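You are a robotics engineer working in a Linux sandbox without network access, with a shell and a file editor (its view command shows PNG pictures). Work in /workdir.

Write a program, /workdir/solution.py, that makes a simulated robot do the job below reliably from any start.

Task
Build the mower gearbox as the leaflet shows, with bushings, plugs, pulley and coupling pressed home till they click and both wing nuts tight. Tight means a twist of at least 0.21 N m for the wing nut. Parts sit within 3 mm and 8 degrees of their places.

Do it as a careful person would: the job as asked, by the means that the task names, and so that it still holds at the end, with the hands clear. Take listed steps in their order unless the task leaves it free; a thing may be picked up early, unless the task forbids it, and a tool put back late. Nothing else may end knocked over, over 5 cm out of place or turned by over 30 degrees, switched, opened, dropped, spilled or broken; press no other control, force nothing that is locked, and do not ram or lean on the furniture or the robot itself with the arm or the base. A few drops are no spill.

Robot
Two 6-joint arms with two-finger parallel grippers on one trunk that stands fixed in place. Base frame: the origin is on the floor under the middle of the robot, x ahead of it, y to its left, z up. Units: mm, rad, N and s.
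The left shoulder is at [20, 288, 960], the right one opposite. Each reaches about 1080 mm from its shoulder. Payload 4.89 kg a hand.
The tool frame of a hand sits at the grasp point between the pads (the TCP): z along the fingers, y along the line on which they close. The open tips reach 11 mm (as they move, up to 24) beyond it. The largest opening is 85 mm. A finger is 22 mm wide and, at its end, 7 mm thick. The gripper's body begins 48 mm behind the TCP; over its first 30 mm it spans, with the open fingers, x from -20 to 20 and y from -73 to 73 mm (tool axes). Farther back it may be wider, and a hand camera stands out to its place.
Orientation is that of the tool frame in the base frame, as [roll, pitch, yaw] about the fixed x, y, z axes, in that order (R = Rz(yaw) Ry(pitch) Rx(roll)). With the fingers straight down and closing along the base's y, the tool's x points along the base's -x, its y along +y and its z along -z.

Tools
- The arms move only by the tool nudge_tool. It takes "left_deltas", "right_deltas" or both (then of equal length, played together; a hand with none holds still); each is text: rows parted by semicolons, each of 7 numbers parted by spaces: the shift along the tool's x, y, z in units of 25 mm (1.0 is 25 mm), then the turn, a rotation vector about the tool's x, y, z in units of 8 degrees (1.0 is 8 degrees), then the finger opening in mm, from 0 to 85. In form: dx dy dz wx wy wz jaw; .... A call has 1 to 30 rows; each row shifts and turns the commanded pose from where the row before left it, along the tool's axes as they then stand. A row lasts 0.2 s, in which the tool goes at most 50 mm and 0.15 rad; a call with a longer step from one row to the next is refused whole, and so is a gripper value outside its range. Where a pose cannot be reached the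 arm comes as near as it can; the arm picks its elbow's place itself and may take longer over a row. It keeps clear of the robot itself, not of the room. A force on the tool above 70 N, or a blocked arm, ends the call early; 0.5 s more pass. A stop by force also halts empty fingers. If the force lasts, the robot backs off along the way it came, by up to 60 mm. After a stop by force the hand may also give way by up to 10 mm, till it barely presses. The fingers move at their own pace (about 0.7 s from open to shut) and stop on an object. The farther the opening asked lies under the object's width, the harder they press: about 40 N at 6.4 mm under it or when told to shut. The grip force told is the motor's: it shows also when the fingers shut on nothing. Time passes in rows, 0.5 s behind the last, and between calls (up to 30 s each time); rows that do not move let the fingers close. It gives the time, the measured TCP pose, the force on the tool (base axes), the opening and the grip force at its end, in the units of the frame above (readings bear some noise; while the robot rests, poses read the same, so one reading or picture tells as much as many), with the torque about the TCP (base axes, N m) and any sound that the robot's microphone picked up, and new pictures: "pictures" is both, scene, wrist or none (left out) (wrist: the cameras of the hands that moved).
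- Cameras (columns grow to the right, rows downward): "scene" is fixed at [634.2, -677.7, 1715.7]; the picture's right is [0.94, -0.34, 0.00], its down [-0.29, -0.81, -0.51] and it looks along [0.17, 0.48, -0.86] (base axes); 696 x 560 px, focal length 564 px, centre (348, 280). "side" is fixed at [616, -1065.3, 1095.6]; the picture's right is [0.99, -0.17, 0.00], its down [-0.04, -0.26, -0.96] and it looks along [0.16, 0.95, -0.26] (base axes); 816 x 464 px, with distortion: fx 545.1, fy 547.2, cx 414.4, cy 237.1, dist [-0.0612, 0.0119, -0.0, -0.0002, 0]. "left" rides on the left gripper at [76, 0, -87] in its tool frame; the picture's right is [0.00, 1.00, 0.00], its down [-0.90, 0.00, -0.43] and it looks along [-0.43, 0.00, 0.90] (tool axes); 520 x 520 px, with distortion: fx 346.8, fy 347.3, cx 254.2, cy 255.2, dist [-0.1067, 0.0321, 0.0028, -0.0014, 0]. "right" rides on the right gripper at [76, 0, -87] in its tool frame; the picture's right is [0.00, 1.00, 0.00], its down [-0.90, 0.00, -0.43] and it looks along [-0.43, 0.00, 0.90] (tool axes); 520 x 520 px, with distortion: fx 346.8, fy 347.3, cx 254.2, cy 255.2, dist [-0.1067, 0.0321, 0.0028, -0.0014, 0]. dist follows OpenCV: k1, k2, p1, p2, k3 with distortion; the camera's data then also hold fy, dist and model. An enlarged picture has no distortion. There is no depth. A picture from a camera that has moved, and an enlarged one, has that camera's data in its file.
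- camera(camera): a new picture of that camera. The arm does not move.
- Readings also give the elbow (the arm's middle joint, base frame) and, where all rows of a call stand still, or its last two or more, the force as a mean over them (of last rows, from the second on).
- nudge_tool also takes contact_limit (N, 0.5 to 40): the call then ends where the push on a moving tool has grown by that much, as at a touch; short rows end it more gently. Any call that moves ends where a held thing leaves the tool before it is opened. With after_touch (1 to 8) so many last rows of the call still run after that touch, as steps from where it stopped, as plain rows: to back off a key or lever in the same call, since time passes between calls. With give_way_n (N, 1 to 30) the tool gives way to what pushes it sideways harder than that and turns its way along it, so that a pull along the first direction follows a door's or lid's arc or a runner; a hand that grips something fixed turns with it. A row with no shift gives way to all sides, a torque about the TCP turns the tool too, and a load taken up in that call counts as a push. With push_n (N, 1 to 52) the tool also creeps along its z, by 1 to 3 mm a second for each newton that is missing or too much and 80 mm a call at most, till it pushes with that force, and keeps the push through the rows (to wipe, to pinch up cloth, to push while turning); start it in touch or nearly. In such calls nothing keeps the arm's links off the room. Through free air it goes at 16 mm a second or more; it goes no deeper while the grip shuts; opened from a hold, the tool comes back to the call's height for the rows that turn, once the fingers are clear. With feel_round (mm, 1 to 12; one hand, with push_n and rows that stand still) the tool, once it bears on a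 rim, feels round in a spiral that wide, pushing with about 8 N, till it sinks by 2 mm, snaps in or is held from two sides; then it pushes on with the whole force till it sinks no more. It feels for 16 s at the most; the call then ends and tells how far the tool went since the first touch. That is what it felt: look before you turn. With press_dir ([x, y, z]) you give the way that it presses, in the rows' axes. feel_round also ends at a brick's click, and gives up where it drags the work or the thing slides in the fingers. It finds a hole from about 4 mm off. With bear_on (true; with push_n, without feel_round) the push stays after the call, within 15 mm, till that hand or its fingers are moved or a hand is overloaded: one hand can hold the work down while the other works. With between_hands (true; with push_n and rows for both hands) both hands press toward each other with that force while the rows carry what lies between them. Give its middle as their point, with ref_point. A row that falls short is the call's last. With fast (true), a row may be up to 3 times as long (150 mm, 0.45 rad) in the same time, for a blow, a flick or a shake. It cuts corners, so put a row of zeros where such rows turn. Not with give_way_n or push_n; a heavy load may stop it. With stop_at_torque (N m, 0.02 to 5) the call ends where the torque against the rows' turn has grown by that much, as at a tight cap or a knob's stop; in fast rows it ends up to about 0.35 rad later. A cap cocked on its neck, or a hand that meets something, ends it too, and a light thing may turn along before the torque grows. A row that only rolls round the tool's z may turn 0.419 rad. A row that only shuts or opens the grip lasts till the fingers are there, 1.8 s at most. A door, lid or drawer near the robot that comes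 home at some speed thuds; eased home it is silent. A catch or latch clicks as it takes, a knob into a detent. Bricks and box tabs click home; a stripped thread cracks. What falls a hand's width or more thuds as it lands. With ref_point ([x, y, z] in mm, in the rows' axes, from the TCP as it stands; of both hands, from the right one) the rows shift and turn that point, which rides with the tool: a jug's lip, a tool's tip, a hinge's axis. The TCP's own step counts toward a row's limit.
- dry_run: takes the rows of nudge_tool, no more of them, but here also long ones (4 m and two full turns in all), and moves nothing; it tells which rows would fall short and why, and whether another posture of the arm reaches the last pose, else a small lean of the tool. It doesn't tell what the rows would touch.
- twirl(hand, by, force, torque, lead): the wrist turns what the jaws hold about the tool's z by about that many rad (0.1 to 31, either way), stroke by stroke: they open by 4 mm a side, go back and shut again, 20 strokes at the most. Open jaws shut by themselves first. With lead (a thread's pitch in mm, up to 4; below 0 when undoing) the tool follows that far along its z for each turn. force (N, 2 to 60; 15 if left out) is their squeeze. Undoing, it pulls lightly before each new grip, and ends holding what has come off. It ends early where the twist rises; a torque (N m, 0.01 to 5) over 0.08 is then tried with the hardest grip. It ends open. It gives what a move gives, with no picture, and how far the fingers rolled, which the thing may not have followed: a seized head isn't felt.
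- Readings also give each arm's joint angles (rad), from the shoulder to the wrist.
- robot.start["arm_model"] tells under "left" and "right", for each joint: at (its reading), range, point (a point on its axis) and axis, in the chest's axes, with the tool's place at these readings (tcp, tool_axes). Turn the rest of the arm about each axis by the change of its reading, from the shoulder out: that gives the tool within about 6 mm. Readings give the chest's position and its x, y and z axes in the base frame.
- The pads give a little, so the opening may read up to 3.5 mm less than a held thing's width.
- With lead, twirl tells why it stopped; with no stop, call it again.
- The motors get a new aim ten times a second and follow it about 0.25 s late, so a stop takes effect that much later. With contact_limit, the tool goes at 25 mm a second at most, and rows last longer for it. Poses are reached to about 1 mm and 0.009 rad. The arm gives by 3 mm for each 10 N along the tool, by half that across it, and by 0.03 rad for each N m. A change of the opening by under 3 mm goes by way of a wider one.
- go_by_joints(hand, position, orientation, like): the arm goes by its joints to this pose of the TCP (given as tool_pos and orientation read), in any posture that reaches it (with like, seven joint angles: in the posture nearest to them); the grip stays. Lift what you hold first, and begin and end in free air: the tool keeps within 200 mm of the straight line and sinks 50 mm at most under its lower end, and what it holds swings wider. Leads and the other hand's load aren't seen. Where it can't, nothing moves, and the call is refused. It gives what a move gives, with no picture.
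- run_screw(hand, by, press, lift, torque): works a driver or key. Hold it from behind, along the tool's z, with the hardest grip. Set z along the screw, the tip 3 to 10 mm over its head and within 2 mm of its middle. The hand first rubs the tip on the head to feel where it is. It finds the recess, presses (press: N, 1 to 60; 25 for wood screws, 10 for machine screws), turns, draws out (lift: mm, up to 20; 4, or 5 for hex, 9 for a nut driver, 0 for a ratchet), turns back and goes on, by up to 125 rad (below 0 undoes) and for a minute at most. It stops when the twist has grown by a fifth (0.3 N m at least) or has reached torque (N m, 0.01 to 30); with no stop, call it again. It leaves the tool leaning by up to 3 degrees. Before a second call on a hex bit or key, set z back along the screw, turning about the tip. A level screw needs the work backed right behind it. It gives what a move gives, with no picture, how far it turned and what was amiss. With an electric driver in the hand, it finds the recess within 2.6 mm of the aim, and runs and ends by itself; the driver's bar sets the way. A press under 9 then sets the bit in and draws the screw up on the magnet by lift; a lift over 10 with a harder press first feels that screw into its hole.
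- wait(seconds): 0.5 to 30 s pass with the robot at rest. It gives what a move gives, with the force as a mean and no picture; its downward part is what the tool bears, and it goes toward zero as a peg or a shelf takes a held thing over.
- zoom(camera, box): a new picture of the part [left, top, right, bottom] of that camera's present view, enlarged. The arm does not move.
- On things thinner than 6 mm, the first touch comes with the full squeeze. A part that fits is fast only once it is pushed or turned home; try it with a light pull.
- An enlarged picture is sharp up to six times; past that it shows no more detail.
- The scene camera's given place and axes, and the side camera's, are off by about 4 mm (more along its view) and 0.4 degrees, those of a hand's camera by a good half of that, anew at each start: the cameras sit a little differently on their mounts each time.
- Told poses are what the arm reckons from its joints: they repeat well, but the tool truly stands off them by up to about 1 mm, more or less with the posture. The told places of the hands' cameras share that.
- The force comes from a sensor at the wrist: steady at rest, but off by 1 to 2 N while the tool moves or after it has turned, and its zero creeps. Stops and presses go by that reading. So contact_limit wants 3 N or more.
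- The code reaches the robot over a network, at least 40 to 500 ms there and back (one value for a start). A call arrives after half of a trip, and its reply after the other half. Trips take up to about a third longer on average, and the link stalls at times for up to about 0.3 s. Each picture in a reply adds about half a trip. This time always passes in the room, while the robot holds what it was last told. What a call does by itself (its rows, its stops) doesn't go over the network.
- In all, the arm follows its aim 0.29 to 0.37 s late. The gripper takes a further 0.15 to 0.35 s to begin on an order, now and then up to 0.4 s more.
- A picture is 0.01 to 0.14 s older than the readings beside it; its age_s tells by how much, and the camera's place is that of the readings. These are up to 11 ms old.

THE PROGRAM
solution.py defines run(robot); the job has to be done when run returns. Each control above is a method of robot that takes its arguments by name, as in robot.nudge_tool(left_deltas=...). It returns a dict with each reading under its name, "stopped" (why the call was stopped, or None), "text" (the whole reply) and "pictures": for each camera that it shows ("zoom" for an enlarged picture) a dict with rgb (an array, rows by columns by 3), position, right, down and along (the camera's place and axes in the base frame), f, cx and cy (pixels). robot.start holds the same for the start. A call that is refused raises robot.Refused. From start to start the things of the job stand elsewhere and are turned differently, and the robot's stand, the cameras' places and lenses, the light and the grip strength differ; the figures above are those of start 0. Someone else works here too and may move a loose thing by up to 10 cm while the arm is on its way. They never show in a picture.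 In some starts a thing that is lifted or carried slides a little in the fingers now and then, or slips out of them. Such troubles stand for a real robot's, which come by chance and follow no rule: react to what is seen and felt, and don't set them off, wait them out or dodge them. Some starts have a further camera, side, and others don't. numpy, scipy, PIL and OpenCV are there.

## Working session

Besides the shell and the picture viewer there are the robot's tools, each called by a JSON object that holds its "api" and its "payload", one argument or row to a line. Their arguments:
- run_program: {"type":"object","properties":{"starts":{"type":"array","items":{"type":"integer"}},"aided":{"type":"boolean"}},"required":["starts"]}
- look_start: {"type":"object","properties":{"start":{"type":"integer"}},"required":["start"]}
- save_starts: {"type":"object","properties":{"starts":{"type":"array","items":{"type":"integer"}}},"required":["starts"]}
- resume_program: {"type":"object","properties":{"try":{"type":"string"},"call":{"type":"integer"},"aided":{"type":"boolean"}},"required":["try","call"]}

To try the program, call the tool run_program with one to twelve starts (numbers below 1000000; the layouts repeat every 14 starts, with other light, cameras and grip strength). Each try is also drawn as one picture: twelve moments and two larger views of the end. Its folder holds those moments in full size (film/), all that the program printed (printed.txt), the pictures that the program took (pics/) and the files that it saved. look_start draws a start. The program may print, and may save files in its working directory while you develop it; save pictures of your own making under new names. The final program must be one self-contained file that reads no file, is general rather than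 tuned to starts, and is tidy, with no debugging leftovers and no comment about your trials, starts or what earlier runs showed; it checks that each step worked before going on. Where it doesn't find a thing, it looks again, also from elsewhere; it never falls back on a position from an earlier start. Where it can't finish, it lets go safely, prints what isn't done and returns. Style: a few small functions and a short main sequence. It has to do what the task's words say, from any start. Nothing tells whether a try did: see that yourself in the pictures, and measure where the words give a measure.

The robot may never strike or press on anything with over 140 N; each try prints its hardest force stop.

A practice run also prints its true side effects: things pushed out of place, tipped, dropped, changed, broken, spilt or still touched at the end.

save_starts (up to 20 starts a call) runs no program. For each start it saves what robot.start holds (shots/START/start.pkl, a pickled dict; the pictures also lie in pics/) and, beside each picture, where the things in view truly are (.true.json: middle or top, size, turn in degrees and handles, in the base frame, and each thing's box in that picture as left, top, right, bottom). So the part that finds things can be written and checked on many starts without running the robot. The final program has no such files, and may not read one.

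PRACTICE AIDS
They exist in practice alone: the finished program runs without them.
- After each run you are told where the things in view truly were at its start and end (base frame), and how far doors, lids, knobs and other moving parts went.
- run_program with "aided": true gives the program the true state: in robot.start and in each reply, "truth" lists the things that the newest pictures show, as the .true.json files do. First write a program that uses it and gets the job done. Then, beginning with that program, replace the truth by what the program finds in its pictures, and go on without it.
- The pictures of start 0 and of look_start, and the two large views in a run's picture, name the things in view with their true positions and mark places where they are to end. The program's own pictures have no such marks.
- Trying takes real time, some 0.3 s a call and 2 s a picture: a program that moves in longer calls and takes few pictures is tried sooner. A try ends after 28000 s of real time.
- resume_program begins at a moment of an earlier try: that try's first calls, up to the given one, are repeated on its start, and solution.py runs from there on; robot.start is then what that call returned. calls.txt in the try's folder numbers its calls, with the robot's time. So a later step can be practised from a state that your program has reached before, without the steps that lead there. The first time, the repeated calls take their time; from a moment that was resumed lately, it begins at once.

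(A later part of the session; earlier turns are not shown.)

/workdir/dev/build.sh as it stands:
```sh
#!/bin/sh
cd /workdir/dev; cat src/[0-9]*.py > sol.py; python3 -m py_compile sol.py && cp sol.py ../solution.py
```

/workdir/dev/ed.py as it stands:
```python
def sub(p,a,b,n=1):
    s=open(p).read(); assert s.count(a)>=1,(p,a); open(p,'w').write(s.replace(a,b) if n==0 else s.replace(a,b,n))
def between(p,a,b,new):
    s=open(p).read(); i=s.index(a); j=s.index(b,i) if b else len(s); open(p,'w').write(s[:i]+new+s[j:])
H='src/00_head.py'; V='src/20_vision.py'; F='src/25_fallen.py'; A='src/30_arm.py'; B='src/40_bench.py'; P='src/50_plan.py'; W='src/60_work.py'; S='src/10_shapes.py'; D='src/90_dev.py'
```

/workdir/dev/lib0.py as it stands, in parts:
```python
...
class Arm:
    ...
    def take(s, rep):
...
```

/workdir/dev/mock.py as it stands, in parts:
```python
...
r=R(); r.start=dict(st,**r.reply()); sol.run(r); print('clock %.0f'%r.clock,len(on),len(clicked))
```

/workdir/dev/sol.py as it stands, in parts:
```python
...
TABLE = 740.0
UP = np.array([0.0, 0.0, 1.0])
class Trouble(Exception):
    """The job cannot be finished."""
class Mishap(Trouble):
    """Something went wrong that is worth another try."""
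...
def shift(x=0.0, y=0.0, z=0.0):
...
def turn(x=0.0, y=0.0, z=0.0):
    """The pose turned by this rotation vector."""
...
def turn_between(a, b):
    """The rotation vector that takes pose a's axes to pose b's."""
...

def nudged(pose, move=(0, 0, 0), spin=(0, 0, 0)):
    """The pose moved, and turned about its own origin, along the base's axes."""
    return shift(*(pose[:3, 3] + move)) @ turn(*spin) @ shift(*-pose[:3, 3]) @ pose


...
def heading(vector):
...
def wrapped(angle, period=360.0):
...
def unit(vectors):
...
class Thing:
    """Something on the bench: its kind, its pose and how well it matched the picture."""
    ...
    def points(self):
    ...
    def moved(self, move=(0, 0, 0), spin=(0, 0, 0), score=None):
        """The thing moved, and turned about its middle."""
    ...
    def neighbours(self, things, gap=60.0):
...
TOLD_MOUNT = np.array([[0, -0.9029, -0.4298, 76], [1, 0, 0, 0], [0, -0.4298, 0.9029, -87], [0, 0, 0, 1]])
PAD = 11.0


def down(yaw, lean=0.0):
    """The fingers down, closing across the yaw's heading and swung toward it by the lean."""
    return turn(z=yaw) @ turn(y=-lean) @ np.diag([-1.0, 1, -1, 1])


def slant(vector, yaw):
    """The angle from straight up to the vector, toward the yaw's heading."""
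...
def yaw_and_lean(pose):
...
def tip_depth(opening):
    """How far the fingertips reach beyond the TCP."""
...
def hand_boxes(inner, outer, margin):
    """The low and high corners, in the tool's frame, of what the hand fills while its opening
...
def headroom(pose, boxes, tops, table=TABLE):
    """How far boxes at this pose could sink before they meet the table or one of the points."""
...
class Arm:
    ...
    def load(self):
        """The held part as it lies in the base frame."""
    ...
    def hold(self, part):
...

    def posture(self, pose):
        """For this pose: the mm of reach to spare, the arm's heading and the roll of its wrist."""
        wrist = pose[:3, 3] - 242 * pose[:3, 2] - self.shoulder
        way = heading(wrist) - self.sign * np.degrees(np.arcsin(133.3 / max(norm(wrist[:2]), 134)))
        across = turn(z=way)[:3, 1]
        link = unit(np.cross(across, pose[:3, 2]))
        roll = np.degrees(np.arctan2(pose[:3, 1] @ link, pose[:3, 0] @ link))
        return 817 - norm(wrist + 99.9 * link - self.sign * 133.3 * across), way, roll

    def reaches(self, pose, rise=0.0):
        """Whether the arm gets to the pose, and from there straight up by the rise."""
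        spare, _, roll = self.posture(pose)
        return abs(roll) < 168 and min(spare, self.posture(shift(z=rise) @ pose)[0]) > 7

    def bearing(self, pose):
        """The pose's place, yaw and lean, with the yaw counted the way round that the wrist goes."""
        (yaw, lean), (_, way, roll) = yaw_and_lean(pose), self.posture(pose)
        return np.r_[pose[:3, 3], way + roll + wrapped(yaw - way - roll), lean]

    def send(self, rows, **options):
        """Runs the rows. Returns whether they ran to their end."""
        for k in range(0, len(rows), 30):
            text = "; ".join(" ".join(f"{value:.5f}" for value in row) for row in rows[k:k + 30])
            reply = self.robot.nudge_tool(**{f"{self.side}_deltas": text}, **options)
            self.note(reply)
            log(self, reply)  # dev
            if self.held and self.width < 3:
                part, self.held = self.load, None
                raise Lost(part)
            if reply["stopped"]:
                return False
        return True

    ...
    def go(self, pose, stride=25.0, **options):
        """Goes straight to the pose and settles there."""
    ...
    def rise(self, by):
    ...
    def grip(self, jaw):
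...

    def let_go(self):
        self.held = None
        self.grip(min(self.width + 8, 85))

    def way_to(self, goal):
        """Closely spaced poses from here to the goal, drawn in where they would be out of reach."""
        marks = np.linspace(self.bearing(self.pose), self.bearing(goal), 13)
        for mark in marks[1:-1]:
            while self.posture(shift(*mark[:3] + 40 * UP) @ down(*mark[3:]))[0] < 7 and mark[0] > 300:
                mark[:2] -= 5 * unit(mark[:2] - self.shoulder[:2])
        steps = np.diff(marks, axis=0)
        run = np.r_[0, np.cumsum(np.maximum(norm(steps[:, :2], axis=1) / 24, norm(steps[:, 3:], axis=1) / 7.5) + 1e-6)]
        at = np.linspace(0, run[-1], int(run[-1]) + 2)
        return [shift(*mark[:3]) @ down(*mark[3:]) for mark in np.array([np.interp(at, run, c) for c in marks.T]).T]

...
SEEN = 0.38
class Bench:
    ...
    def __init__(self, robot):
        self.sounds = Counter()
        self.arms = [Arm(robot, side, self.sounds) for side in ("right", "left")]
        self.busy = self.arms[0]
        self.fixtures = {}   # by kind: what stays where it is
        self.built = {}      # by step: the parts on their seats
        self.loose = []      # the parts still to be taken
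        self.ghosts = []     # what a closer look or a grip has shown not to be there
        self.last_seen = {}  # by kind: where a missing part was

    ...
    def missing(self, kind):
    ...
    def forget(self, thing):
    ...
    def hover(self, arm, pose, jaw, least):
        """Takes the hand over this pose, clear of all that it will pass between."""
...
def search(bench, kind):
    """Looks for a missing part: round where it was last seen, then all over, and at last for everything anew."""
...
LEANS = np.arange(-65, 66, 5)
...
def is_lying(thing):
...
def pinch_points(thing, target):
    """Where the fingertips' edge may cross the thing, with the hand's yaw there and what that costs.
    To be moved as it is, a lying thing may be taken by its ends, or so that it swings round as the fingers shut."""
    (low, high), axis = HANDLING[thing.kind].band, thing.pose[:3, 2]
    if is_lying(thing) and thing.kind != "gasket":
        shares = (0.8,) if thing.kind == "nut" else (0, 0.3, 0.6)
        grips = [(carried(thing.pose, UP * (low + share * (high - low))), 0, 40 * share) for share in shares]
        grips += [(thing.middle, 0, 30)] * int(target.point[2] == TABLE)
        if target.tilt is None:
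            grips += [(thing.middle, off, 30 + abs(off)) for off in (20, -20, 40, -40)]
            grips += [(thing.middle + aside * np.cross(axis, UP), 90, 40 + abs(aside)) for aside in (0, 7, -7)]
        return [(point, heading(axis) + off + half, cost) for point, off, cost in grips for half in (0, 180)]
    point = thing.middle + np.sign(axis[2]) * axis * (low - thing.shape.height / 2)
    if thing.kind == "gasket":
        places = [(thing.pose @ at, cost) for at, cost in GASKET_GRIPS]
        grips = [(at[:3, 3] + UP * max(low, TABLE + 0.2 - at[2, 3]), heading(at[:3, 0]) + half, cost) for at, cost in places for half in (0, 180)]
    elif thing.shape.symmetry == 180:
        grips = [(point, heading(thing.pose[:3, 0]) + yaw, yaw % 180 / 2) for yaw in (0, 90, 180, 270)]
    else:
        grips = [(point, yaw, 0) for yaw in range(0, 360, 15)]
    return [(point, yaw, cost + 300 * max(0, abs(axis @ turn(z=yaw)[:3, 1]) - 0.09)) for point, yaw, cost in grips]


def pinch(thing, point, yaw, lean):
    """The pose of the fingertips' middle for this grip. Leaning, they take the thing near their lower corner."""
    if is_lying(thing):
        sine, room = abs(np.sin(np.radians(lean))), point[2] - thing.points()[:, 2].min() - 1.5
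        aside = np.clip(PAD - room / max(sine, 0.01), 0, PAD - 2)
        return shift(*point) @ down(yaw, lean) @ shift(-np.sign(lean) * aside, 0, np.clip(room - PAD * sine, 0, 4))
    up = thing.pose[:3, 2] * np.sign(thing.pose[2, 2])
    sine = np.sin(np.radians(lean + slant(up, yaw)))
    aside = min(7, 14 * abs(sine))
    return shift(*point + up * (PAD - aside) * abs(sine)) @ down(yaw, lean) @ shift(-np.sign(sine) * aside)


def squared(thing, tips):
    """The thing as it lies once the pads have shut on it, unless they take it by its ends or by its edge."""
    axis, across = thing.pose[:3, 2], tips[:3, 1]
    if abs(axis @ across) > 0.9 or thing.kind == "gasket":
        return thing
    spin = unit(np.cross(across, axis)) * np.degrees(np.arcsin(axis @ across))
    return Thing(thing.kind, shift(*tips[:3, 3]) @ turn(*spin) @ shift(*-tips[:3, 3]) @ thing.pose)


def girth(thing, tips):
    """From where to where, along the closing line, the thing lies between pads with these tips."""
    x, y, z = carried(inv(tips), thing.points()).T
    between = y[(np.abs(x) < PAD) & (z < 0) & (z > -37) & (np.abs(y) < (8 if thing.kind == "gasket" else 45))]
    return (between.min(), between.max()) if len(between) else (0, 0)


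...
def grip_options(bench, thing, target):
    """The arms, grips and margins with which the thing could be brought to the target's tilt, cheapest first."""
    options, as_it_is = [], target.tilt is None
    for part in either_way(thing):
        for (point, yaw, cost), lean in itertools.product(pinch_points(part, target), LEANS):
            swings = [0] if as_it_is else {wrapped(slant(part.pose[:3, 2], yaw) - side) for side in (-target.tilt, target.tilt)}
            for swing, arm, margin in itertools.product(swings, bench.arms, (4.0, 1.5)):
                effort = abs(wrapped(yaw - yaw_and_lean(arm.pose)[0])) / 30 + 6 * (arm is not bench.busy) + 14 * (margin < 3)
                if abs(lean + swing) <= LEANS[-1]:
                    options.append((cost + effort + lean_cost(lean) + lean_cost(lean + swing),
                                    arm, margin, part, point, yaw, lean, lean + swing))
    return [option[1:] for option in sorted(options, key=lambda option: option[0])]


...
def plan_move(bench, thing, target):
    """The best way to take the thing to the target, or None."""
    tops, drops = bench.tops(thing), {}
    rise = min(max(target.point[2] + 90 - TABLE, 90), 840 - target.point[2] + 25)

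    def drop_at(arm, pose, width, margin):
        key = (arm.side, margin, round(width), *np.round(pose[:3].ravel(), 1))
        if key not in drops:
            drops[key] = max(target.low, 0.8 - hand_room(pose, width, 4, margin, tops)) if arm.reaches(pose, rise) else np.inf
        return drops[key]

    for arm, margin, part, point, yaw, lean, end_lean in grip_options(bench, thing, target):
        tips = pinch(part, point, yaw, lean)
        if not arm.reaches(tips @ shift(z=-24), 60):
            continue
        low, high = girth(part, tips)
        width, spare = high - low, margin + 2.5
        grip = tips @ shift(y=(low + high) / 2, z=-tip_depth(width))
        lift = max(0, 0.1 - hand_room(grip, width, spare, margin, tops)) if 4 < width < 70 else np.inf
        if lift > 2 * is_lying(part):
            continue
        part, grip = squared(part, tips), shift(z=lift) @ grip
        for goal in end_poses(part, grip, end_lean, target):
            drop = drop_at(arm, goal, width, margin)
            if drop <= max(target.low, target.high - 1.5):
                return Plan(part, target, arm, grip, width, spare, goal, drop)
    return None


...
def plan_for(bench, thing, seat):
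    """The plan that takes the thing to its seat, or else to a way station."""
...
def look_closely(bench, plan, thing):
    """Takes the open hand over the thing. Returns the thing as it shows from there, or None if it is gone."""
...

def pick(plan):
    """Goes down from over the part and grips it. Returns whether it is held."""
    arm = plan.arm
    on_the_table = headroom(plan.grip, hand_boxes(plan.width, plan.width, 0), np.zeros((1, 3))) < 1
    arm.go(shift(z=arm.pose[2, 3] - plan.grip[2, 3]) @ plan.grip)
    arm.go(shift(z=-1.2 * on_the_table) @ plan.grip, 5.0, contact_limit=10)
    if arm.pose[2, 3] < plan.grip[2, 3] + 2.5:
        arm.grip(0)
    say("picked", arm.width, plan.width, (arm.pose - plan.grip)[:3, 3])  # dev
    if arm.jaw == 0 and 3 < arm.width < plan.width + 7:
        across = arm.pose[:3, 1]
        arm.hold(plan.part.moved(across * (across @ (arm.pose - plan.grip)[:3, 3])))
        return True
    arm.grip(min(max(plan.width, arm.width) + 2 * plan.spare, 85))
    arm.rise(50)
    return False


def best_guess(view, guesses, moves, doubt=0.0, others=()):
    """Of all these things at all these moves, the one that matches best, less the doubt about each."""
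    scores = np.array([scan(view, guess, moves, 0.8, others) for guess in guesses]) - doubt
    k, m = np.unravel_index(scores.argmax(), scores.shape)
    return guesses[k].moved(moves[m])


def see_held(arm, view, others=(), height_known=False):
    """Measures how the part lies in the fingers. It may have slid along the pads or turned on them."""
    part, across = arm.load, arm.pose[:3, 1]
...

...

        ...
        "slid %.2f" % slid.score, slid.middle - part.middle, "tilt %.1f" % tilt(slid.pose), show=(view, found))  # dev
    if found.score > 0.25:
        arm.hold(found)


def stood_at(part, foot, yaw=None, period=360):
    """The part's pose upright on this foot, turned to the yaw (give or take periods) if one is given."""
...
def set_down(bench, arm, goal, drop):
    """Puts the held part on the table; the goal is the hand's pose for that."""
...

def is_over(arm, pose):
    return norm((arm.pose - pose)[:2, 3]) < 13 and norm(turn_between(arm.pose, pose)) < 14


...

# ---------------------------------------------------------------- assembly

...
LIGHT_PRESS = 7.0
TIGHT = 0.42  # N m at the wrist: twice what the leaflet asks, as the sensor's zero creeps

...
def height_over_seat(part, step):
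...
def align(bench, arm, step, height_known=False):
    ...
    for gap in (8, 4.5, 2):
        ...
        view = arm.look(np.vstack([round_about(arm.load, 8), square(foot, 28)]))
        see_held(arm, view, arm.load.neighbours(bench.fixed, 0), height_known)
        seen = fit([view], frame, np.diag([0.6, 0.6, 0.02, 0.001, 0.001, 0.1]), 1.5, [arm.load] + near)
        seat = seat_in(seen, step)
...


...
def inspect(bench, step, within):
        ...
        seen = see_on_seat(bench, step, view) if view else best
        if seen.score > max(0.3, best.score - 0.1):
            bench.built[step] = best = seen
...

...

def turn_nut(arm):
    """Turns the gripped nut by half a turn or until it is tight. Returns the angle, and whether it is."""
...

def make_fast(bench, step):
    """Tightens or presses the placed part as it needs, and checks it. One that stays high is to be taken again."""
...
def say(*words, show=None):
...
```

```bash
cd /workdir/dev; python3 - <<'E'
from ed import *
# ---- arm: posture as a named tuple, wrist links clear of the table and things
sub(A,'''PAD = 11.0

''','''PAD = 11.0
WRIST_BOX = np.array([[[-60, -125, -85], [60, 125, 60]]], float)
NOTHING = np.zeros((0, 3))
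# spare: the mm of reach to spare. way: the arm's heading. roll: its wrist's. joint: where the forearm meets the wrist.
Posture = namedtuple("Posture", "spare way roll joint")

''')
between(A,'    def posture(self, pose):','    def send(','''    def posture(self, pose):
        """How the arm stands with its tool at this pose."""
        wrist = pose[:3, 3] - 242 * pose[:3, 2] - self.shoulder
        way = heading(wrist) - self.sign * np.degrees(np.arcsin(133.3 / max(norm(wrist[:2]), 134)))
        across = turn(z=way)[:3, 1]
        link = unit(np.cross(across, pose[:3, 2]))
        roll = np.degrees(np.arctan2(pose[:3, 1] @ link, pose[:3, 0] @ link))
        joint, offset = wrist + 99.9 * link, self.sign * 133.3 * across
        return Posture(817 - norm(joint - offset), way, roll, self.shoulder + joint - offset / 2)

    def reaches(self, pose, rise=0.0, tops=NOTHING):
        """Whether the arm gets to the pose, and from there straight up by the rise, with its wrist in the clear."""
        spare, way, roll, joint = self.posture(pose)
        return (abs(roll) < 168 and min(spare, self.posture(shift(z=rise) @ pose).spare) > 7
                and (joint[2] > TABLE + 200 or headroom(shift(*joint) @ turn(z=way), WRIST_BOX, tops) > 0))

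    def bearing(self, pose):
        """The pose's place, yaw and lean, with the yaw counted the way round that the wrist goes."""
        (yaw, lean), (_, way, roll, _) = yaw_and_lean(pose), self.posture(pose)
        return np.r_[pose[:3, 3], way + roll + wrapped(yaw - way - roll), lean]

''')
sub(A,'@ down(*mark[3:]))[0] < 7','@ down(*mark[3:])).spare < 7')
sub(A,'''    def let_go(self):''','''    def let_go(self):''')
# ---- bench
sub(B,'''        self.last_seen = {}''','''        self.failed = []     # the grips that did not work
        self.last_seen = {}''')
# ---- planner
sub(P,'''    point = thing.middle + np.sign(axis[2]) * axis * (low - thing.shape.height / 2)
    if thing.kind == "gasket":''','''    depth = low if axis[2] > 0 else np.clip(thing.shape.height - 13, 1.5, low)
    point = thing.middle + np.sign(axis[2]) * axis * (depth - thing.shape.height / 2)
    if thing.kind == "gasket":''')
sub(P,'''        grips = [(point, heading(thing.pose[:3, 0]) + yaw, yaw % 180 / 2) for yaw in (0, 90, 180, 270)]''',
'''        yaws = (0, 90, 180, 270) if thing.kind == "nut" else (0, 180)
        grips = [(point, heading(thing.pose[:3, 0]) + yaw, yaw % 180 / 2) for yaw in yaws]''')
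sub(P,'cost + 300 * max(0, abs(axis @ turn(z=yaw)[:3, 1]) - 0.09))','cost + 150 * max(0, abs(axis @ turn(z=yaw)[:3, 1]) - 0.05))')
between(P,'def pinch(thing','def girth(','''def pinch(thing, point, yaw, lean):
    """The pose of the fingertips' middle for this grip. Leaning, they take the thing near their lower corner;
    to a thing that stands askew they bank, so that the pads meet it squarely."""
    if is_lying(thing):
        sine, room = abs(np.sin(np.radians(lean))), point[2] - thing.points()[:, 2].min() - 1.5
        aside = np.clip(PAD - room / max(sine, 0.01), 0, PAD - 2)
        return shift(*point) @ down(yaw, lean) @ shift(-np.sign(lean) * aside, 0, np.clip(room - PAD * sine, 0, 4))
    up = thing.pose[:3, 2] * np.sign(thing.pose[2, 2])
    sine, bank = np.sin(np.radians(lean + slant(up, yaw))), slant(up, yaw - 90)
    aside = min(7, 14 * abs(sine))
    axes = turn(*turn(z=yaw)[:3, 0] * bank * (abs(bank) > 3)) @ down(yaw, lean)
    return shift(*point + up * (PAD - aside) * abs(sine)) @ axes @ shift(-np.sign(sine) * aside)


def squared(thing, tips):
    """The thing as it lies once the pads have shut on it, unless they take it by its ends."""
    axis, across = thing.pose[:3, 2], tips[:3, 1]
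    if abs(axis @ across) > 0.9:
        return thing
    spin = unit(np.cross(across, axis)) * np.degrees(np.arcsin(axis @ across))
    return Thing(thing.kind, shift(*tips[:3, 3]) @ turn(*spin) @ shift(*-tips[:3, 3]) @ thing.pose)


''')
sub(P,'''    options, as_it_is = [], target.tilt is None
''','''    options, as_it_is = [], target.tilt is None
    hides_its_seat = target.point[2] > TABLE and thing.shape.height < 40
''')
sub(P,'''                if abs(lean + swing) <= LEANS[-1]:''','''                if (-20 if hides_its_seat else LEANS[0]) <= lean + swing <= LEANS[-1]:''')
sub(P,'if arm.reaches(pose, rise) else np.inf','if arm.reaches(pose, rise, tops) else np.inf')
sub(P,'if not arm.reaches(tips @ shift(z=-24), 60):','if not arm.reaches(tips @ shift(z=-24), 60, tops):')
sub(P,'''        if lift > 2 * is_lying(part):
            continue''','''        if lift > 2 * is_lying(part) or any(is_near(grip, failed, 8, 20) for failed in bench.failed):
            continue''')
sub(H,'''def nudged(pose, move=(0, 0, 0), spin=(0, 0, 0)):
    """The pose moved, and turned about its own origin, along the base's axes."""
    return shift(*(pose[:3, 3] + move)) @ turn(*spin) @ shift(*-pose[:3, 3]) @ pose
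''','''def is_near(a, b, distance, angle):
    """Whether the two poses lie within this level distance and this angle of each other."""
    return norm((a - b)[:2, 3]) < distance and norm(turn_between(a, b)) < angle
''')
# ---- work
between(W,'def pick(plan):','def best_guess(','''def pick(plan):
    """Goes down from over the part, along the pads, and grips it. Returns whether it is held as planned."""
    arm, across = plan.arm, plan.grip[:3, 1]
    on_the_table = headroom(plan.grip, hand_boxes(plan.width, plan.width, 0), NOTHING) < 1
    arm.go(shift(*(arm.pose[2, 3] - plan.grip[2, 3]) * (UP - across[2] * across)) @ plan.grip)
    arm.go(shift(z=-1.2 * on_the_table) @ plan.grip, 5.0, contact_limit=10)
    if arm.pose[2, 3] < plan.grip[2, 3] + 2.5:
        arm.grip(0)
    least = np.ptp(girth(plan.part, plan.grip @ shift(z=tip_depth(plan.width))))
    say("picked", arm.width, (least, plan.width), (arm.pose - plan.grip)[:3, 3])  # dev
    if arm.jaw == 0 and max(3, min(least, plan.width) - 3.5) < arm.width < plan.width + 3.5:
        arm.hold(plan.part.moved(across * (across @ (arm.pose - plan.grip)[:3, 3])))
        return True
    arm.grip(min(max(plan.width, arm.width) + 2 * plan.spare, 85))
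    arm.rise(50)
    return False


''')
sub(W,'''    """Measures how the part lies in the fingers. It may have slid along the pads or turned on them."""''',
'''    """Measures how the part lies in the fingers; it may have slid along the pads or turned on them.
    Returns whether it shows there."""''')
sub(W,'''    if found.score > 0.25:
        arm.hold(found)
''','''    if found.score > 0.2:
        arm.hold(found)
    return found.score > 0.2
''')
between(W,'def is_over(','# ---------------------------------------------------------------- assembly','''def take(bench, thing, seat):
    """Looks at the thing from close by and grips it, to go to the seat or a way station.
    Returns the plan for that, or None if it is not held."""
    plan = plan_for(bench, thing, seat)
    try:
        thing = look_closely(bench, plan, thing)
        plan = thing and plan_for(bench, thing, seat)
        if not plan or not is_near(plan.arm.pose, plan.grip, 13, 14):
            return None
        if pick(plan):
            bench.loose.remove(thing)
            return plan
        bench.forget(thing)
    except Mishap:
        if not bench.busy.held:
            bench.busy.rise(40)
    bench.failed.append(plan.grip)
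    return None


def fetch(bench, kind, seat):
    """Gets a part of this kind into a hand that can put it on the seat. Returns the plan for that."""
    for _ in range(14):
        if bench.missing(kind):
            search(bench, kind)
        parts = [thing for thing in bench.loose if thing.kind == kind]
        if not parts:
            raise Trouble(f"no {kind} was found")
        plan = take(bench, min(parts, key=lambda part: norm(part.middle - seat.point)), seat)
        if plan and plan.target is seat:
            return plan
        if plan:
            set_down(bench, plan.arm, plan.goal, plan.drop)
    raise Trouble(f"the {kind} could not be picked up")


''')
sub(W,'''    except Mishap:
        if not bench.busy.held:
            bench.busy.rise(40)
''','''    except Mishap:
        bench.busy.rise(40)
''')
sub(W,'''        see_held(arm, view, arm.load.neighbours(bench.fixed, 0), height_known)
''','''        if not see_held(arm, view, arm.load.neighbours(bench.fixed, 0), height_known):
            raise Mishap(f"the {step.kind} lies askew in the fingers")
''')
sub(W,'if seen.score > max(0.3, best.score - 0.1):','if seen.score > max(SEEN, best.score - 0.1):')
sub(W,'''TIGHT = 0.42  # N m at the wrist: twice what the leaflet asks, as the sensor's zero creeps''','''TIGHT = 0.32  # N m: half as much again as the 0.21 that is asked for''')
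between(W,'def turn_nut(','def make_fast(','''def turn_nut(arm, aim):
    """Bears down on the gripped nut, turns it by half a turn or until the twist has grown by the aim, and lets go.
    Returns the angle, and the twist that the letting go took off, as the sensor's zero wanders with the roll."""
    start, zero = arm.bearing(arm.pose)[3], arm.torque[2]
    arm.go(shift(z=-2.5) @ arm.pose)
    if not arm.roll(min(180, arm.posture(arm.pose).roll + 150), 15.1, stop_at_torque=0.2):
        for count in range(12):
            twist = arm.torque[2] - zero
            if twist > aim or count > 3 and twist < 0.15 or arm.posture(arm.pose).roll < -168:
                break
            arm.roll(4, 5)
    angle, twist = start - arm.bearing(arm.pose)[3], arm.torque[2]
    f0, z0 = arm.force, arm.pose[2, 3]  # dev
    arm.grip(24)
    say("stroke", angle, "grown %.2f twist %.2f" % (twist - zero, twist - arm.torque[2]), f0 - arm.force, z0, arm.pose[2, 3])  # dev
    return angle, twist - arm.torque[2]


def tighten(bench, step):
    """Runs the wing nut down its stud, grip by grip, until it is tight."""
    aim = TIGHT + 0.12
    for stroke in range(26):
        nut = bench.built[step]
        poses = [shift(*nut.pose[:3, 3] + UP * (3 + tip_depth(14))) @ down(heading(nut.pose[:3, 0]) + half) for half in (0, 180)]
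        arm = max(bench.arms, key=lambda arm: arm.posture(poses[0]).spare)
        pose = max(poses, key=lambda pose: (arm.reaches(pose), arm.posture(pose).roll))
        if stroke == 0:
            bench.hover(arm, pose, 24, 26)
        else:
            arm.rise(26)
            arm.roll(arm.bearing(arm.pose)[3] - arm.bearing(pose)[3], 23)
            arm.go(shift(z=26) @ pose)
        arm.go(pose, 12.0)
        arm.grip(0)
        if abs(arm.width - 14) > 3:
            arm.grip(24)
            raise Mishap("the wing nut was not gripped")
        angle, twist = turn_nut(arm, aim)
        foot = nut.pose[:3, 3] - UP * np.clip(height_over_seat(nut, step), 0, angle / 360)
        bench.built[step] = Thing("nut", stood_at(nut, foot, yaw_and_lean(arm.pose)[0]))
        if twist > TIGHT:
            return
        if twist > TIGHT / 2:
            aim = min(aim + 0.04, 2 * TIGHT)
    raise Mishap("the wing nut does not get tight")


''')
E
grep -n "nudged\|is_over\|posture(.*)\[" src/*.py mock.py; grep -n "stop_at_torque" -B12 -A22 mock.py | head -90
```

```text
mock.py:63:                    turned[t]=turned.get(t,0)+r[5]*8; tq=max(0,turned[t]-2160)*.011; t.pose=nudged(t.pose,-UP*r[5]*8/360,-UP*r[5]*8)
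23-    start=st; clock=0; P={}; held={}; w={'left':85.,'right':85.}
24-    def __init__(s):
25-        for a in ('left','right'):
26-            s.P[a]=campose(st['pictures'][a])@inv(TOLD_MOUNT)
27-    def reply(s,stop=None,heard='',tq=0):
28-        r=dict(stopped=stop,text=heard,clock=s.clock)
29-        for a in s.P:
30-            r.update({a+'_tool_pos':s.P[a][:3,3]-((campose(st['pictures'][a])@inv(TOLD_MOUNT))[:3,3]-st[a+'_tool_pos'])*0,a+'_orientation':Rotation.from_matrix(s.P[a][:3,:3]).as_euler('xyz'),a+'_grip_width':s.w[a],a+'_torque':[0,0,tq],a+'_contact_force':[0,0,0]})
31-        return r
32-    def seat_of(s,t):
33-        for k,p in seats.items():
34-            if k.kind==t.kind and norm((p-t.pose)[:2,3])<3 and t.pose[2,3]>TABLE+10: return k
35:    def nudge_tool(s,contact_limit=None,stop_at_torque=None,feel_round=None,**kw):
36-        a='left' if 'left_deltas' in kw else 'right'; rows=np.array([r.split() for r in kw[a+'_deltas'].split(';')],float); heard=''; tq=0
37-        assert len(rows)<=30 and 0<=rows[:,6].min() and rows[:,6].max()<=85 and (contact_limit is None or .5<=contact_limit<=40)
38-        for r in rows:
39-            s.clock+=.2; roll=not r[:5].any()
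40-            assert norm(r[:3])<=2.001 and np.radians(norm(r[3:6])*8)<=(.419 if roll else .15),r
41-            old=s.P[a]; s.P[a]=old@shift(*r[:3]*25)@turn(*r[3:6]*8); h=s.held.get(a)
42-            if r[6]==0 and not h and s.w[a]>0:
43-                s.w[a]=0
44-                for t in W:
45-                    if norm(t.middle-s.P[a][:3,3])<110:
46-                        lo,hi=girth(t,s.P[a]@shift(z=24))
47-                        if lo<-1.5 and hi>1.5 and not(contact_limit or len(rows)>1):
48-                            s.held[a]=(t,inv(s.P[a])@t.pose); s.w[a]=hi-lo
49-                            if t in on and t.kind!='nut': del on[t]
50-                            break
51-            elif r[6]>0:
52-                s.w[a]=r[6]
53-                if h:
54-                    t=s.held.pop(a)[0]; k=s.seat_of(t)
55-                    if k and t not in on:
56-                        on[t]=k; t.pose=stood_at(t,seats[k][:3,3]+UP*(6*(t.kind=='nut')+(5 if HANDLING[t.kind].press else 0)))
57-                        if rng.random()<rate/2 and clicked and len(on)<13: clicked.remove(next(iter(clicked))); heard='heard: pop'; print('  ## pop')
58-                        if rng.random()<rate/3: t.pose=shift(z=8)@t.pose; print('  ## high')
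59-                    elif not k: t.pose=shift(z=TABLE-t.points()[:,2].min())@t.pose
60-            elif h:
61-                t=h[0]
62-                if t.kind=='nut' and t in on and roll and turned.get(t,0)>=0:
63-                    turned[t]=turned.get(t,0)+r[5]*8; tq=max(0,turned[t]-2160)*.011; t.pose=nudged(t.pose,-UP*r[5]*8/360,-UP*r[5]*8)
64:                    if stop_at_torque and tq>stop_at_torque: return s.reply('torque grew',tq=tq)
65-                    continue
66-                if t in on: del on[t]; turned[t]=0
67-                t.pose=s.P[a]@h[1]
68-                if contact_limit and rng.random()<rate/2: return s.reply('changed by as much')
69-                if rng.random()<rate/25:
70-                    del s.held[a]; s.w[a]=0; S=t.shape.stances if t.kind not in BIG_THINGS else [np.eye(4)]; S=[p for p in S if tilt(p)<135]
71-                    put(t,S[rng.integers(len(S))],t.middle); print('  ## slip',brief(t)); return s.reply('left')
72-            if contact_limit and not h and r[2]>0:
73-                tip=carried(s.P[a],UP*24)
74-                for t in reversed(list(on)):
75-                    if norm((tip-t.middle)[:2])<12 and s.w[a]<15 and s.w[a] in(0,13,14) and t.kind not in('pin','gasket') and tip[2]<t.pose[2,3]+t.shape.height and len(rows)>1 and contact_limit!=10.5:
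76-                        t.pose[2,3]=seats[on[t]][2,3]; new=[o for o in on if HANDLING[o.kind].press and on[o].along==on[t].along and o not in clicked]
77-                        clicked.update(new); s.P[a][2,3]=t.pose[2,3]+t.shape.height+24
78-                        return s.reply('changed by as much','heard: '+', '.join(['snap']*len(new)))
79-        return s.reply(None,heard,tq)
80-    def zoom(s,camera,box):
81-        T=s.P[camera]@TOLD_MOUNT; s.clock+=1
82-        assert 0<=min(box) and max(box)<=520,box
83-        if rng.random()<rate/6:
84-            c=[t for t in W if t not in on and t.kind not in('pin','gasket') and all(t is not h[0] for h in s.held.values())]
85-            t=min(c,key=lambda t:norm(t.middle-T[:3,3]),default=None)
86-            if t is not None and on and norm(t.middle-s.P[camera][:3,3])<90 and not s.held: put(t,np.eye(4),t.middle); print('  ## moved',brief(t))
```

```bash
cd /workdir/dev; export OMP_NUM_THREADS=1 OPENBLAS_NUM_THREADS=1; python3 - <<'E'
from ed import *
sub('mock.py','t.pose=nudged(t.pose,-UP*r[5]*8/360,-UP*r[5]*8)','t.pose=t.moved(-UP*r[5]*8/360,-UP*r[5]*8).pose')
sub('mock.py',"                if t.kind=='nut' and t in on and roll and","                if t.kind=='nut' and t in on and not roll and len(rows)==2: continue\n                if t.kind=='nut' and t in on and roll and")
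E
cat src/[0-9]*.py > sol.py; (time python3 t9.py bushing plug nut gear spacer > t9a.txt 2>&1) 2>&1 | grep real & (time python3 t9.py pulley coupling pin pinion output > t9b.txt 2>&1) 2>&1 | grep real; wait; cat t9a.txt t9b.txt
```

```text
real	2m1.076s
real	2m20.411s
bushing t80 9s -45>35 w24 d12 | -60>20 w24 d12 | -50>30 w24 d12 | 10>10 w24 t80/-60>20 w24 d12 | 10>10 w23 t80/-60>20 w24 d12 | -50>30 w24 d12
bushing t180 34s -60>40 w18 t80/-50>30 w24 d12 | -60>40 w18 t80/-50>30 w24 d12 | -60>40 w18 t80/-50>30 w24 d12 | -60>40 w18 t80/-50>30 w24 d12 | -60>40 w18 t80/-50>30 w24 d12 | -60>40 w18 t80/-50>30 w24 d12
plug t90 11s -45>45 w16 d2 | -55>35 w16 d2 | -55>35 w16 d2 | 10>10 w16 t90/-55>35 w16 d2 | 10>10 w15 t90/-55>35 w16 d2 | -45>45 w16 d2
plug t180 45s -60>30 w16 t90/-55>35 w16 d2 | -60>30 w16 t90/-55>35 w16 d2 | -60>30 w16 t90/-55>35 w16 d2 | -60>30 w16 t90/-55>35 w16 d2 | -60>30 w16 t90/-55>35 w16 d2 | -60>30 w16 t90/-55>35 w16 d2
nut t90 2s -40>50 w32 d4 | -40>50 w32 d7 | -40>50 w32 d7 | 10>10 w32 t90/-40>50 w32 d7 | 10>10 w18 t90/-40>50 w32 d7 | -40>50 w32 d7
nut t90 2s -40>50 w32 d4 | -40>50 w32 d7 | -40>50 w32 d7 | 10>10 w32 t90/-40>50 w32 d7 | 10>10 w19 t90/-40>50 w32 d7 | -40>50 w32 d7
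nut t115 6s -15>10 w32 t90/-40>50 w32 d7 | -55>60! w32 d8 | -55>60! w32 d8 | 10>35 w32 t90/-40>50 w32 d7 | 10>10 w21 t115/-55>60! w32 d8 | 20>-5 w32 t90/-40>50 w32 d7
nut t121 6s -15>16 w14 t90/-40>50 w14 d4 | -60>61 w14 d6 | 20>-11 w14 t90/-40>50 w14 d4 | 10>41! w14 t90/-40>50 w14 d4 | 10>10 w26 t180/-60>30 w14 t90/-40>50 w14 d4 | 20>-11 w14 t90/-40>50 w14 d4
gear t180 19s -65>55 w55 t60/40>-20 w55 d0 | -65>55 w55 t60/45>-15 w55 d0 | -65>55 w55 t60/45>-15 w55 d0 | -65>55 w55 t60/45>-15 w55 d0 | -65>55 w55 t60/45>-15 w55 d0 | -65>55 w55 t60/40>-20 w55 d0
spacer t90 3s -40>50 w18 d16 | -40>50 w18 d16 | -40>50 w18 d16 | -40>50 w18 d10 | 10>10 w11 t90/-35>55 w18 d17 | -40>50 w18 d10
pulley t90 3s -40>50 w50 d3 | -40>50 w50 d5 | -40>50 w50 d3 | 15>15 w50 t90/-40>50 w50 d3 | 10>10 w27 t90/-40>50 w50 d3 | -40>50 w50 d3
pulley t180 36s -60>30 w50 t90/-40>50 w50 d3 | -60>30 w50 t90/-40>50 w50 d3 | -60>30 w50 t90/-40>50 w50 d3 | -60>30 w50 t90/-40>50 w50 d3 | -60>30 w50 t90/-40>50 w50 d3 | -60>30 w50 t90/-40>50 w50 d3
coupling t90 3s -40>50 w26 d8 | -40>50 w26 d8 | -40>50 w26 d8 | 15>15 w26 t90/-40>50 w26 d8 | 10>10 w31 t90/-40>50 w26 d8 | -40>50 w26 d8
coupling t180 37s -60>30 w26 t90/-40>50 w26 d8 | -60>30 w26 t90/-40>50 w26 d8 | -60>30 w26 t90/-40>50 w26 d8 | -60>30 w26 t90/-40>50 w26 d8 | -60>30 w26 t90/-40>50 w26 d8 | -60>30 w26 t90/-40>50 w26 d8
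pin t90 4s -40>50 w10 d-1 | -40>50 w10 d-1 | -40>50 w10 d-1 | 45>-45 w10 d-1 | 20>20 w16 t90/45>-45 w10 d-1 | 45>-45 w10 d-1
pinion t104 5s -0>-0 w10 t104/45>-59 w10 d4 | -45>59 w10 d4 | 45>-59 w10 d-1 | 25>25 w10 t104/45>-59 w10 d4 | 20>20 w28 t105/45>-60 w10 d-1 | 45>-59 w10 d-1
output t62 5s -25>37 w10 d-1 | -25>37 w10 d-1 | 35>-27 w10 d-1 | 25>25 w54 t62/35>-27 w10 d-1 | 10>10 w61 t0/-0>-0 w10 d-1 | 35>-27 w10 d-1
output t90 6s -35>55 w54 d-1 | 50>-40 w41 d-1 | 50>-40 w41 d-1 | -25>-53 w54 t62/35>-27 w10 d-1 | 20>20 w54 t90/50>-40 w41 d-1 | 50>-40 w41 d-1
output t127 21s -30>35 w54 t62/35>-27 w10 d-1 | -65>62! w54 d-1 | 40>-25 w54 t62/35>-27 w10 d-1 | 20>20 w54 t127/40>-25 w54 t62/35>-27 w10 d-1 | 10>10 w60 t180/65>-55 w10 t60/35>-25 w10 d-1 | 40>-25 w54 t62/35>-27 w10 d-1
```

```bash
cd /workdir/dev; export OMP_NUM_THREADS=1 OPENBLAS_NUM_THREADS=1; timeout 500 python3 t21.py 2>&1 | sort -k2,2 -k1,1n | cut -c1-130
```

```text
7 cover t0 [770. 240. 764.] 5>5 w22 d-1 0s
14 cover t17 [785. 116. 785.] 0>10 w23 d-1 0s
22 cover t26 [845.  30. 800.] 26>7 w24 d-1 0s
31 cover t30 [793.  76. 785.] 12>7 w23 d-1 0s
38 cover t5 [813. 122. 771.] -0>-4 w22 d-1 0s
47 cover t31 [836. -21. 831.] 44>49 w24 d-1 0s
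55 cover t179 [703. -19. 764.] FAIL 2s
62 cover t6 [789.  40. 775.] -0>6 w22 d-1 0s
6 gasket t25 [836.  27. 775.] -0>25 w10 d4 0s
15 gasket t19 [874.  60. 770.] -5>10 w11 d4 0s
23 gasket t13 [838. -22. 828.] 10>-3 w10 d4 0s
30 gasket t0 [895. 120. 753.] -0>-0 w10 d3 0s
39 gasket t27 [826. -12. 800.] 20>-7 w13 d1 0s
46 gasket t13 [836. -32. 823.] 10>-0 w10 d3 0s
54 gasket t22 [823.  60. 769.] 5>-17 w10 d4 0s
63 gasket t24 [874. -76. 771.] -5>19 w10 d4 0s
1 gear t7 [838. -34. 787.] 5>-2 w35 d0 0s
5 gear t0 [ 819. -140.  790.] -0>0 w35 d0 0s
8 gear t0 [828. -31. 784.] -0>-0 w35 d0 0s
13 gear t0 [ 702. -129.  751.] -0>-0 w34 d0 0s
17 gear t0 [828. -36. 784.] -0>0 w35 d0 0s
28 gear t0 [ 802. -203.  751.] -0>-0 w35 d0 0s
34 gear t0 [828. -34. 784.] -0>-0 w34 d0 0s
43 gear t62 [820. -67. 803.] -10>52! w55 d0 0s
44 gear t180 [828.  -7. 784.] 60>-60! w55 t60/45>-15 w55 d0 3s
49 gear t0 [ 820. -141.  789.] -0>-0 w35 d0 0s
50 gear t0 [ 805. -230.  751.] -0>-0 w34 d0 0s
56 gear t0 [ 824. -193.  790.] -0>-0 w34 d0 0s
61 gear t0 [ 827. -193.  811.] -0>-0 w34 d0 0s
2 output t38 [ 812. -100.  796.] 25>-13 w10 d-1 0s
10 output t62 [ 798. -287.  764.] 35>-27 w10 d-1 0s
19 output t93 [ 890. -255.  768.] -5>26 w55 t62/35>-27 w10 d-1 1s
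26 output t61 [ 803. -300.  764.] -25>36 w10 d-1 0s
37 output t62 [ 816. -302.  764.] 35>-27 w10 d-1 0s
42 output t0 [ 827. -109.  797.] -0>-0 w10 d-1 0s
52 output t95 [1026. -128.  768.] -40>55 w54 d-1 0s
60 output t62 [1001. -332.  764.] 10>10 w54 t62/35>-27 w10 d-1 2s
0 pin t90 [ 890. -125.  754.] -0>-0! w10 t90/45>-45 w10 d-1 5s
4 pin t90 [ 825. -196.  745.] 45>-45! w10 d-1 1s
9 pin t30 [841. -74. 786.] -10>20 w10 d-1 0s
12 pin t0 [ 902. -235.  773.] -0>-0 w10 d-1 0s
18 pin t31 [830. -60. 786.] -10>21 w10 d-1 0s
21 pin t30 [ 820. -115.  786.] 20>-10 w10 d-1 0s
25 pin t92 [839. -85. 779.] -40>48! w10 d-1 0s
27 pin t91 [ 991. -235.  746.] 10>10 w66 t91/45>-46 w10 d-1 4s
33 pin t30 [822. -64. 786.] -5>25 w10 d-1 0s
36 pin t90 [ 913. -157.  745.] -0>-0 w66 t90/45>-45 w10 d-1 4s
40 pin t90 [839. -51. 779.] 45>-45 w10 d-1 0s
41 pin t0 [ 877. -268.  773.] -0>-0 w10 d-1 0s
48 pin t31 [821. -64. 786.] -0>31 w10 d-1 0s
53 pin t90 [836. -64. 778.] -40>50 w10 d-1 0s
57 pin t91 [1000. -227.  745.] 10>10 w66 t91/45>-46 w10 d-1 3s
58 pin t90 [ 854. -145.  779.] 15>15! w66 t90/45>-45 w10 d-1 9s
20 pinion t86 [814. -43. 800.] -35>51 w10 d-1 0s
35 pinion t95 [997. -75. 756.] 25>25 w10 t95/45>-50 w10 d4 1s
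45 pinion t142 [826.  58. 779.] 25>-13 w33 t104/45>-59 w10 d4 2s
51 pinion t104 [674.   3. 754.] 45>-59 w10 d-1 0s
59 pinion t103 [ 966. -101.  754.] 10>10 w10 t103/45>-58 w10 d-1 2s
```

```bash
cd /workdir/dev; export OMP_NUM_THREADS=1 OPENBLAS_NUM_THREADS=1; sed -n 1,22p mock.py | cut -c1-200; sed -n '87,200p' mock.py | cut -c1-220; cat ../runs/035_start404/printed.txt | tail -5
```

```text
# control-flow smoke test with a kinematic stand-in and stubbed vision: mock.py LAYOUT SEED FAULTRATE
import sys,io,contextlib
from data import *
import sol
s,seed,rate=int(sys.argv[1]),int(sys.argv[2]),float(sys.argv[3]); rng=np.random.default_rng(seed)
BIG=pickle.load(open('BIG.pkl','rb')); st=pickle.load(open('../shots/0/start.pkl','rb')); B=BIG[s]
lf=max((B['leaflet'],B['leafletL']),key=lambda p:-abs(p[0,3]-1045))
fix=[Thing('base',B['base']),Thing('rack',B['rack']),Thing('leaflet',lf),Thing('stand',shift(z=-14)@B['gasket'])]
W=[t for t in load(s)['things'] if t.kind not in('cover','gasket','pin')]+[Thing('cover',B['cover']),Thing('gasket',B['gasket'])]
W+=[Thing('pin',B['rack']@h@shift(z=6)) for h in RACK_HOLES[2:]]
def free(t,near=None,r=60):
    pts=np.vstack([o.points() for o in fix+W if o is not t])
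    for k in range(3000):
        p=np.array([rng.uniform(640,1040),rng.uniform(-580,300)]) if near is None else near[:2]+rng.uniform(-1,1,2)*(r+k/10)
        if norm(pts[:,:2]-p,axis=1).min()>t.span+20 and 630<p[0]<1080: return p
def put(t,stance,near=None):
    t.pose=turn(z=rng.uniform(0,360))@stance; p=free(t,near); t.pose=shift(*p-t.middle[:2],TABLE)@t.pose
for k,n in COUNTS.items():
    while sum(t.kind==k for t in W)<n: t=Thing(k,np.eye(4)); put(t,np.eye(4)); W.append(t)
seats={st_:seat_in(fix[0],st_) for st_ in STEPS}; on={}; clicked=set(); turned={}
class R:
    Refused=KeyError
            if t is not None and on and norm(t.middle-s.P[camera][:3,3])<90 and not s.held: put(t,np.eye(4),t.middle); print('  ## moved',brief(t))
        return dict(text='',pictures=dict(zoom=dict(rgb=np.full((40,40,3),200,np.uint8),f=30,cx=20,cy=20,position=T[:3,3],right=T[:3,0],down=T[:3,1],along=T[:3,2])))
def nearest(t,reach):
    c=[o for o in fix+W if o.kind==t.kind and norm((o.middle-t.middle)[:2])<reach and abs(tilt(o.pose)-tilt(t.pose))<20 or o.kind==t.kind and o.shape.two_way and norm(o.middle-t.middle)<3]
    return sorted(c,key=lambda o:norm(o.middle-t.middle))
def _fit(view,t,slack=None,reach=2,others=()):
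    c=nearest(t,13)
    if not c: return Thing(t.kind,t.pose,.1)
    return Thing(t.kind,t.pose if c[0].shape.two_way and norm(c[0].middle-t.middle)<1 or t.kind=='cover' and c[0] in on and abs((c[0].pose-t.pose)[2,3])<1 else c[0].pose.copy(),.7)
class _S:
    def __init__(s,view,*a): s.view=view
sol.Strays=_S; sol.climb=lambda strays,t,*a:t
sol.any_way=lambda strays,kind,place,reach:[Thing(o.kind,o.pose.copy(),.6) for o in W if o.kind==kind and o not in on and norm((o.middle-place)[:2])<reach and not any(same_spot(o,k) for k in DEV['bench'].loose)]
sol.best_match=lambda strays,g,known:Thing(g[0].kind,g[0].pose,g[0].score)
sol.fit=_fit; sol.locate=lambda view,t,reach,swing=0,slack=None,others=():_fit(view,t)
def _cand(view,t,reach,step,swing,others=(),least=0,upon=()):
    if upon: floor(t.middle+grid(reach,step*5),upon)
    return [Thing(o.kind,o.pose.copy(),.7) for o in nearest(t,reach*1.3) if o not in on and abs(o.pose[2,3]-t.pose[2,3])<25]
sol.candidates=_cand; sol.scan=lambda view,t,moves,step,others=():np.zeros(len(moves)); sol.adjust_mount=lambda shots,things:(np.eye(4),things)
sol.keep_view=lambda arm,view,reply:None
def _say(*w,show=None):
    if w[0] in('STEP','search','LOST','set down','END') or w[0]=='plan' and (tilt(w[1].pose)>10 or not isinstance(w[-1],str)): print(*map(brief,w))
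sol.say=_say; sol.log=lambda *a:None
r=R(); r.start=dict(st,**r.reply()); sol.run(r); print('clock %.0f'%r.clock,len(on),len(clicked))
Trying again: the gear is not on its seat.
END 1553.9 ['gear', 'nut', 'plug'] 20 {'snap': 9, 'pop': 1}
```

View /workdir/runs/033_start203/film.png

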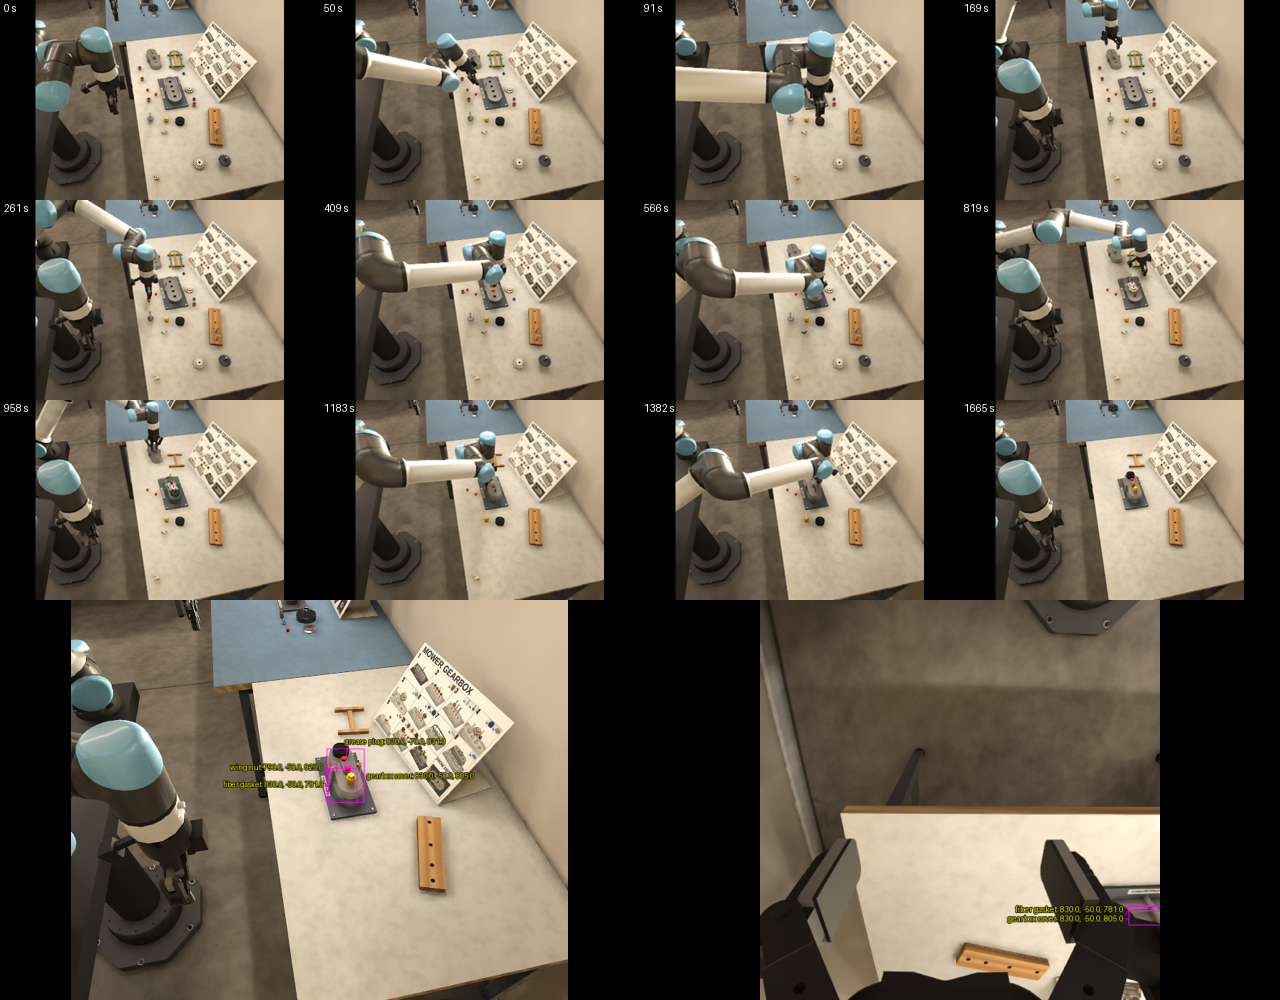

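```bash
cd /workdir/dev; export OMP_NUM_THREADS=1 OPENBLAS_NUM_THREADS=1; (timeout 550 python3 mock.py 100 1 0 2>&1 | tail -4 | cut -c1-200) & (timeout 550 python3 mock.py 103 2 0.15 2>&1 | grep -v STEP | tail -22 | cut -c1-200); wait
```

```text
STEP coupling
END {'heard': 8, 'snap': 8} cpu 27 rss 106
END 0 None 20 {'snap': 8, 'pop': 0}
clock 772 20 8
LOST pin(958.4 -66.2 757.4 y111 t90 s1.00)
search pin [947.9 -35.0 757.4]
plan pin(959.7 -95.9 744.9 y97 t90 s0.70) left [-263.3 -50.0] [30.0 40.0] (9.83 4.00 -1) seat
plan pin(954.7 -95.9 744.9 y97 t90 s0.70) left [-263.3 -45.0] [30.0 45.0] (9.83 6.50 -1) seat
  ## moved spacer(634.5 10.0 740.0 y-75 t0 s1.00)
  ## slip gasket(1063.8 368.0 740.0 y-0 t0 s1.00)
LOST gasket(910.5 220.2 764.0 y96 t0 s1.00)
search gasket [910.5 220.2 764.8]
  ## slip plug(718.9 -68.8 748.0 y143 t90 s1.00)
LOST plug(763.0 -32.8 849.4 y-16 t0 s1.00)
search plug [763.0 -32.8 856.7]
plan plug(723.9 -68.8 748.0 y143 t90 s0.70) right [-216.6 -55.0] [-75.0 35.0] (15.97 6.50 1.84) seat
plan plug(718.9 -68.8 748.0 y143 t90 s0.70) right [-216.6 -55.0] [-75.0 35.0] (15.97 6.50 1.84) seat
  ## slip coupling(728.1 -202.7 753.0 y-72 t90 s1.00)
LOST coupling(825.7 -112.6 859.7 y-176 t0 s1.00)
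Trying again: the coupling is not on its seat.
search coupling [825.7 -112.7 835.3]
plan coupling(733.1 -202.7 753.0 y-72 t90 s0.70) right [-72.2 -40.0] [-60.0 50.0] (25.94 6.50 8) seat
plan coupling(728.1 -202.7 753.0 y-72 t90 s0.70) right [-72.2 -40.0] [-60.0 50.0] (25.94 6.50 8) seat
END {'heard': 9, 'snap': 8} cpu 39 rss 136
END 0 None 20 {'snap': 8, 'pop': 0}
clock 1115 20 8
```

```bash
cd /workdir/dev; sh build.sh; cp -r src src_036
grep -c inject ../solution.py; wc -l ../solution.py
```

```text
0
1970 ../solution.py
```

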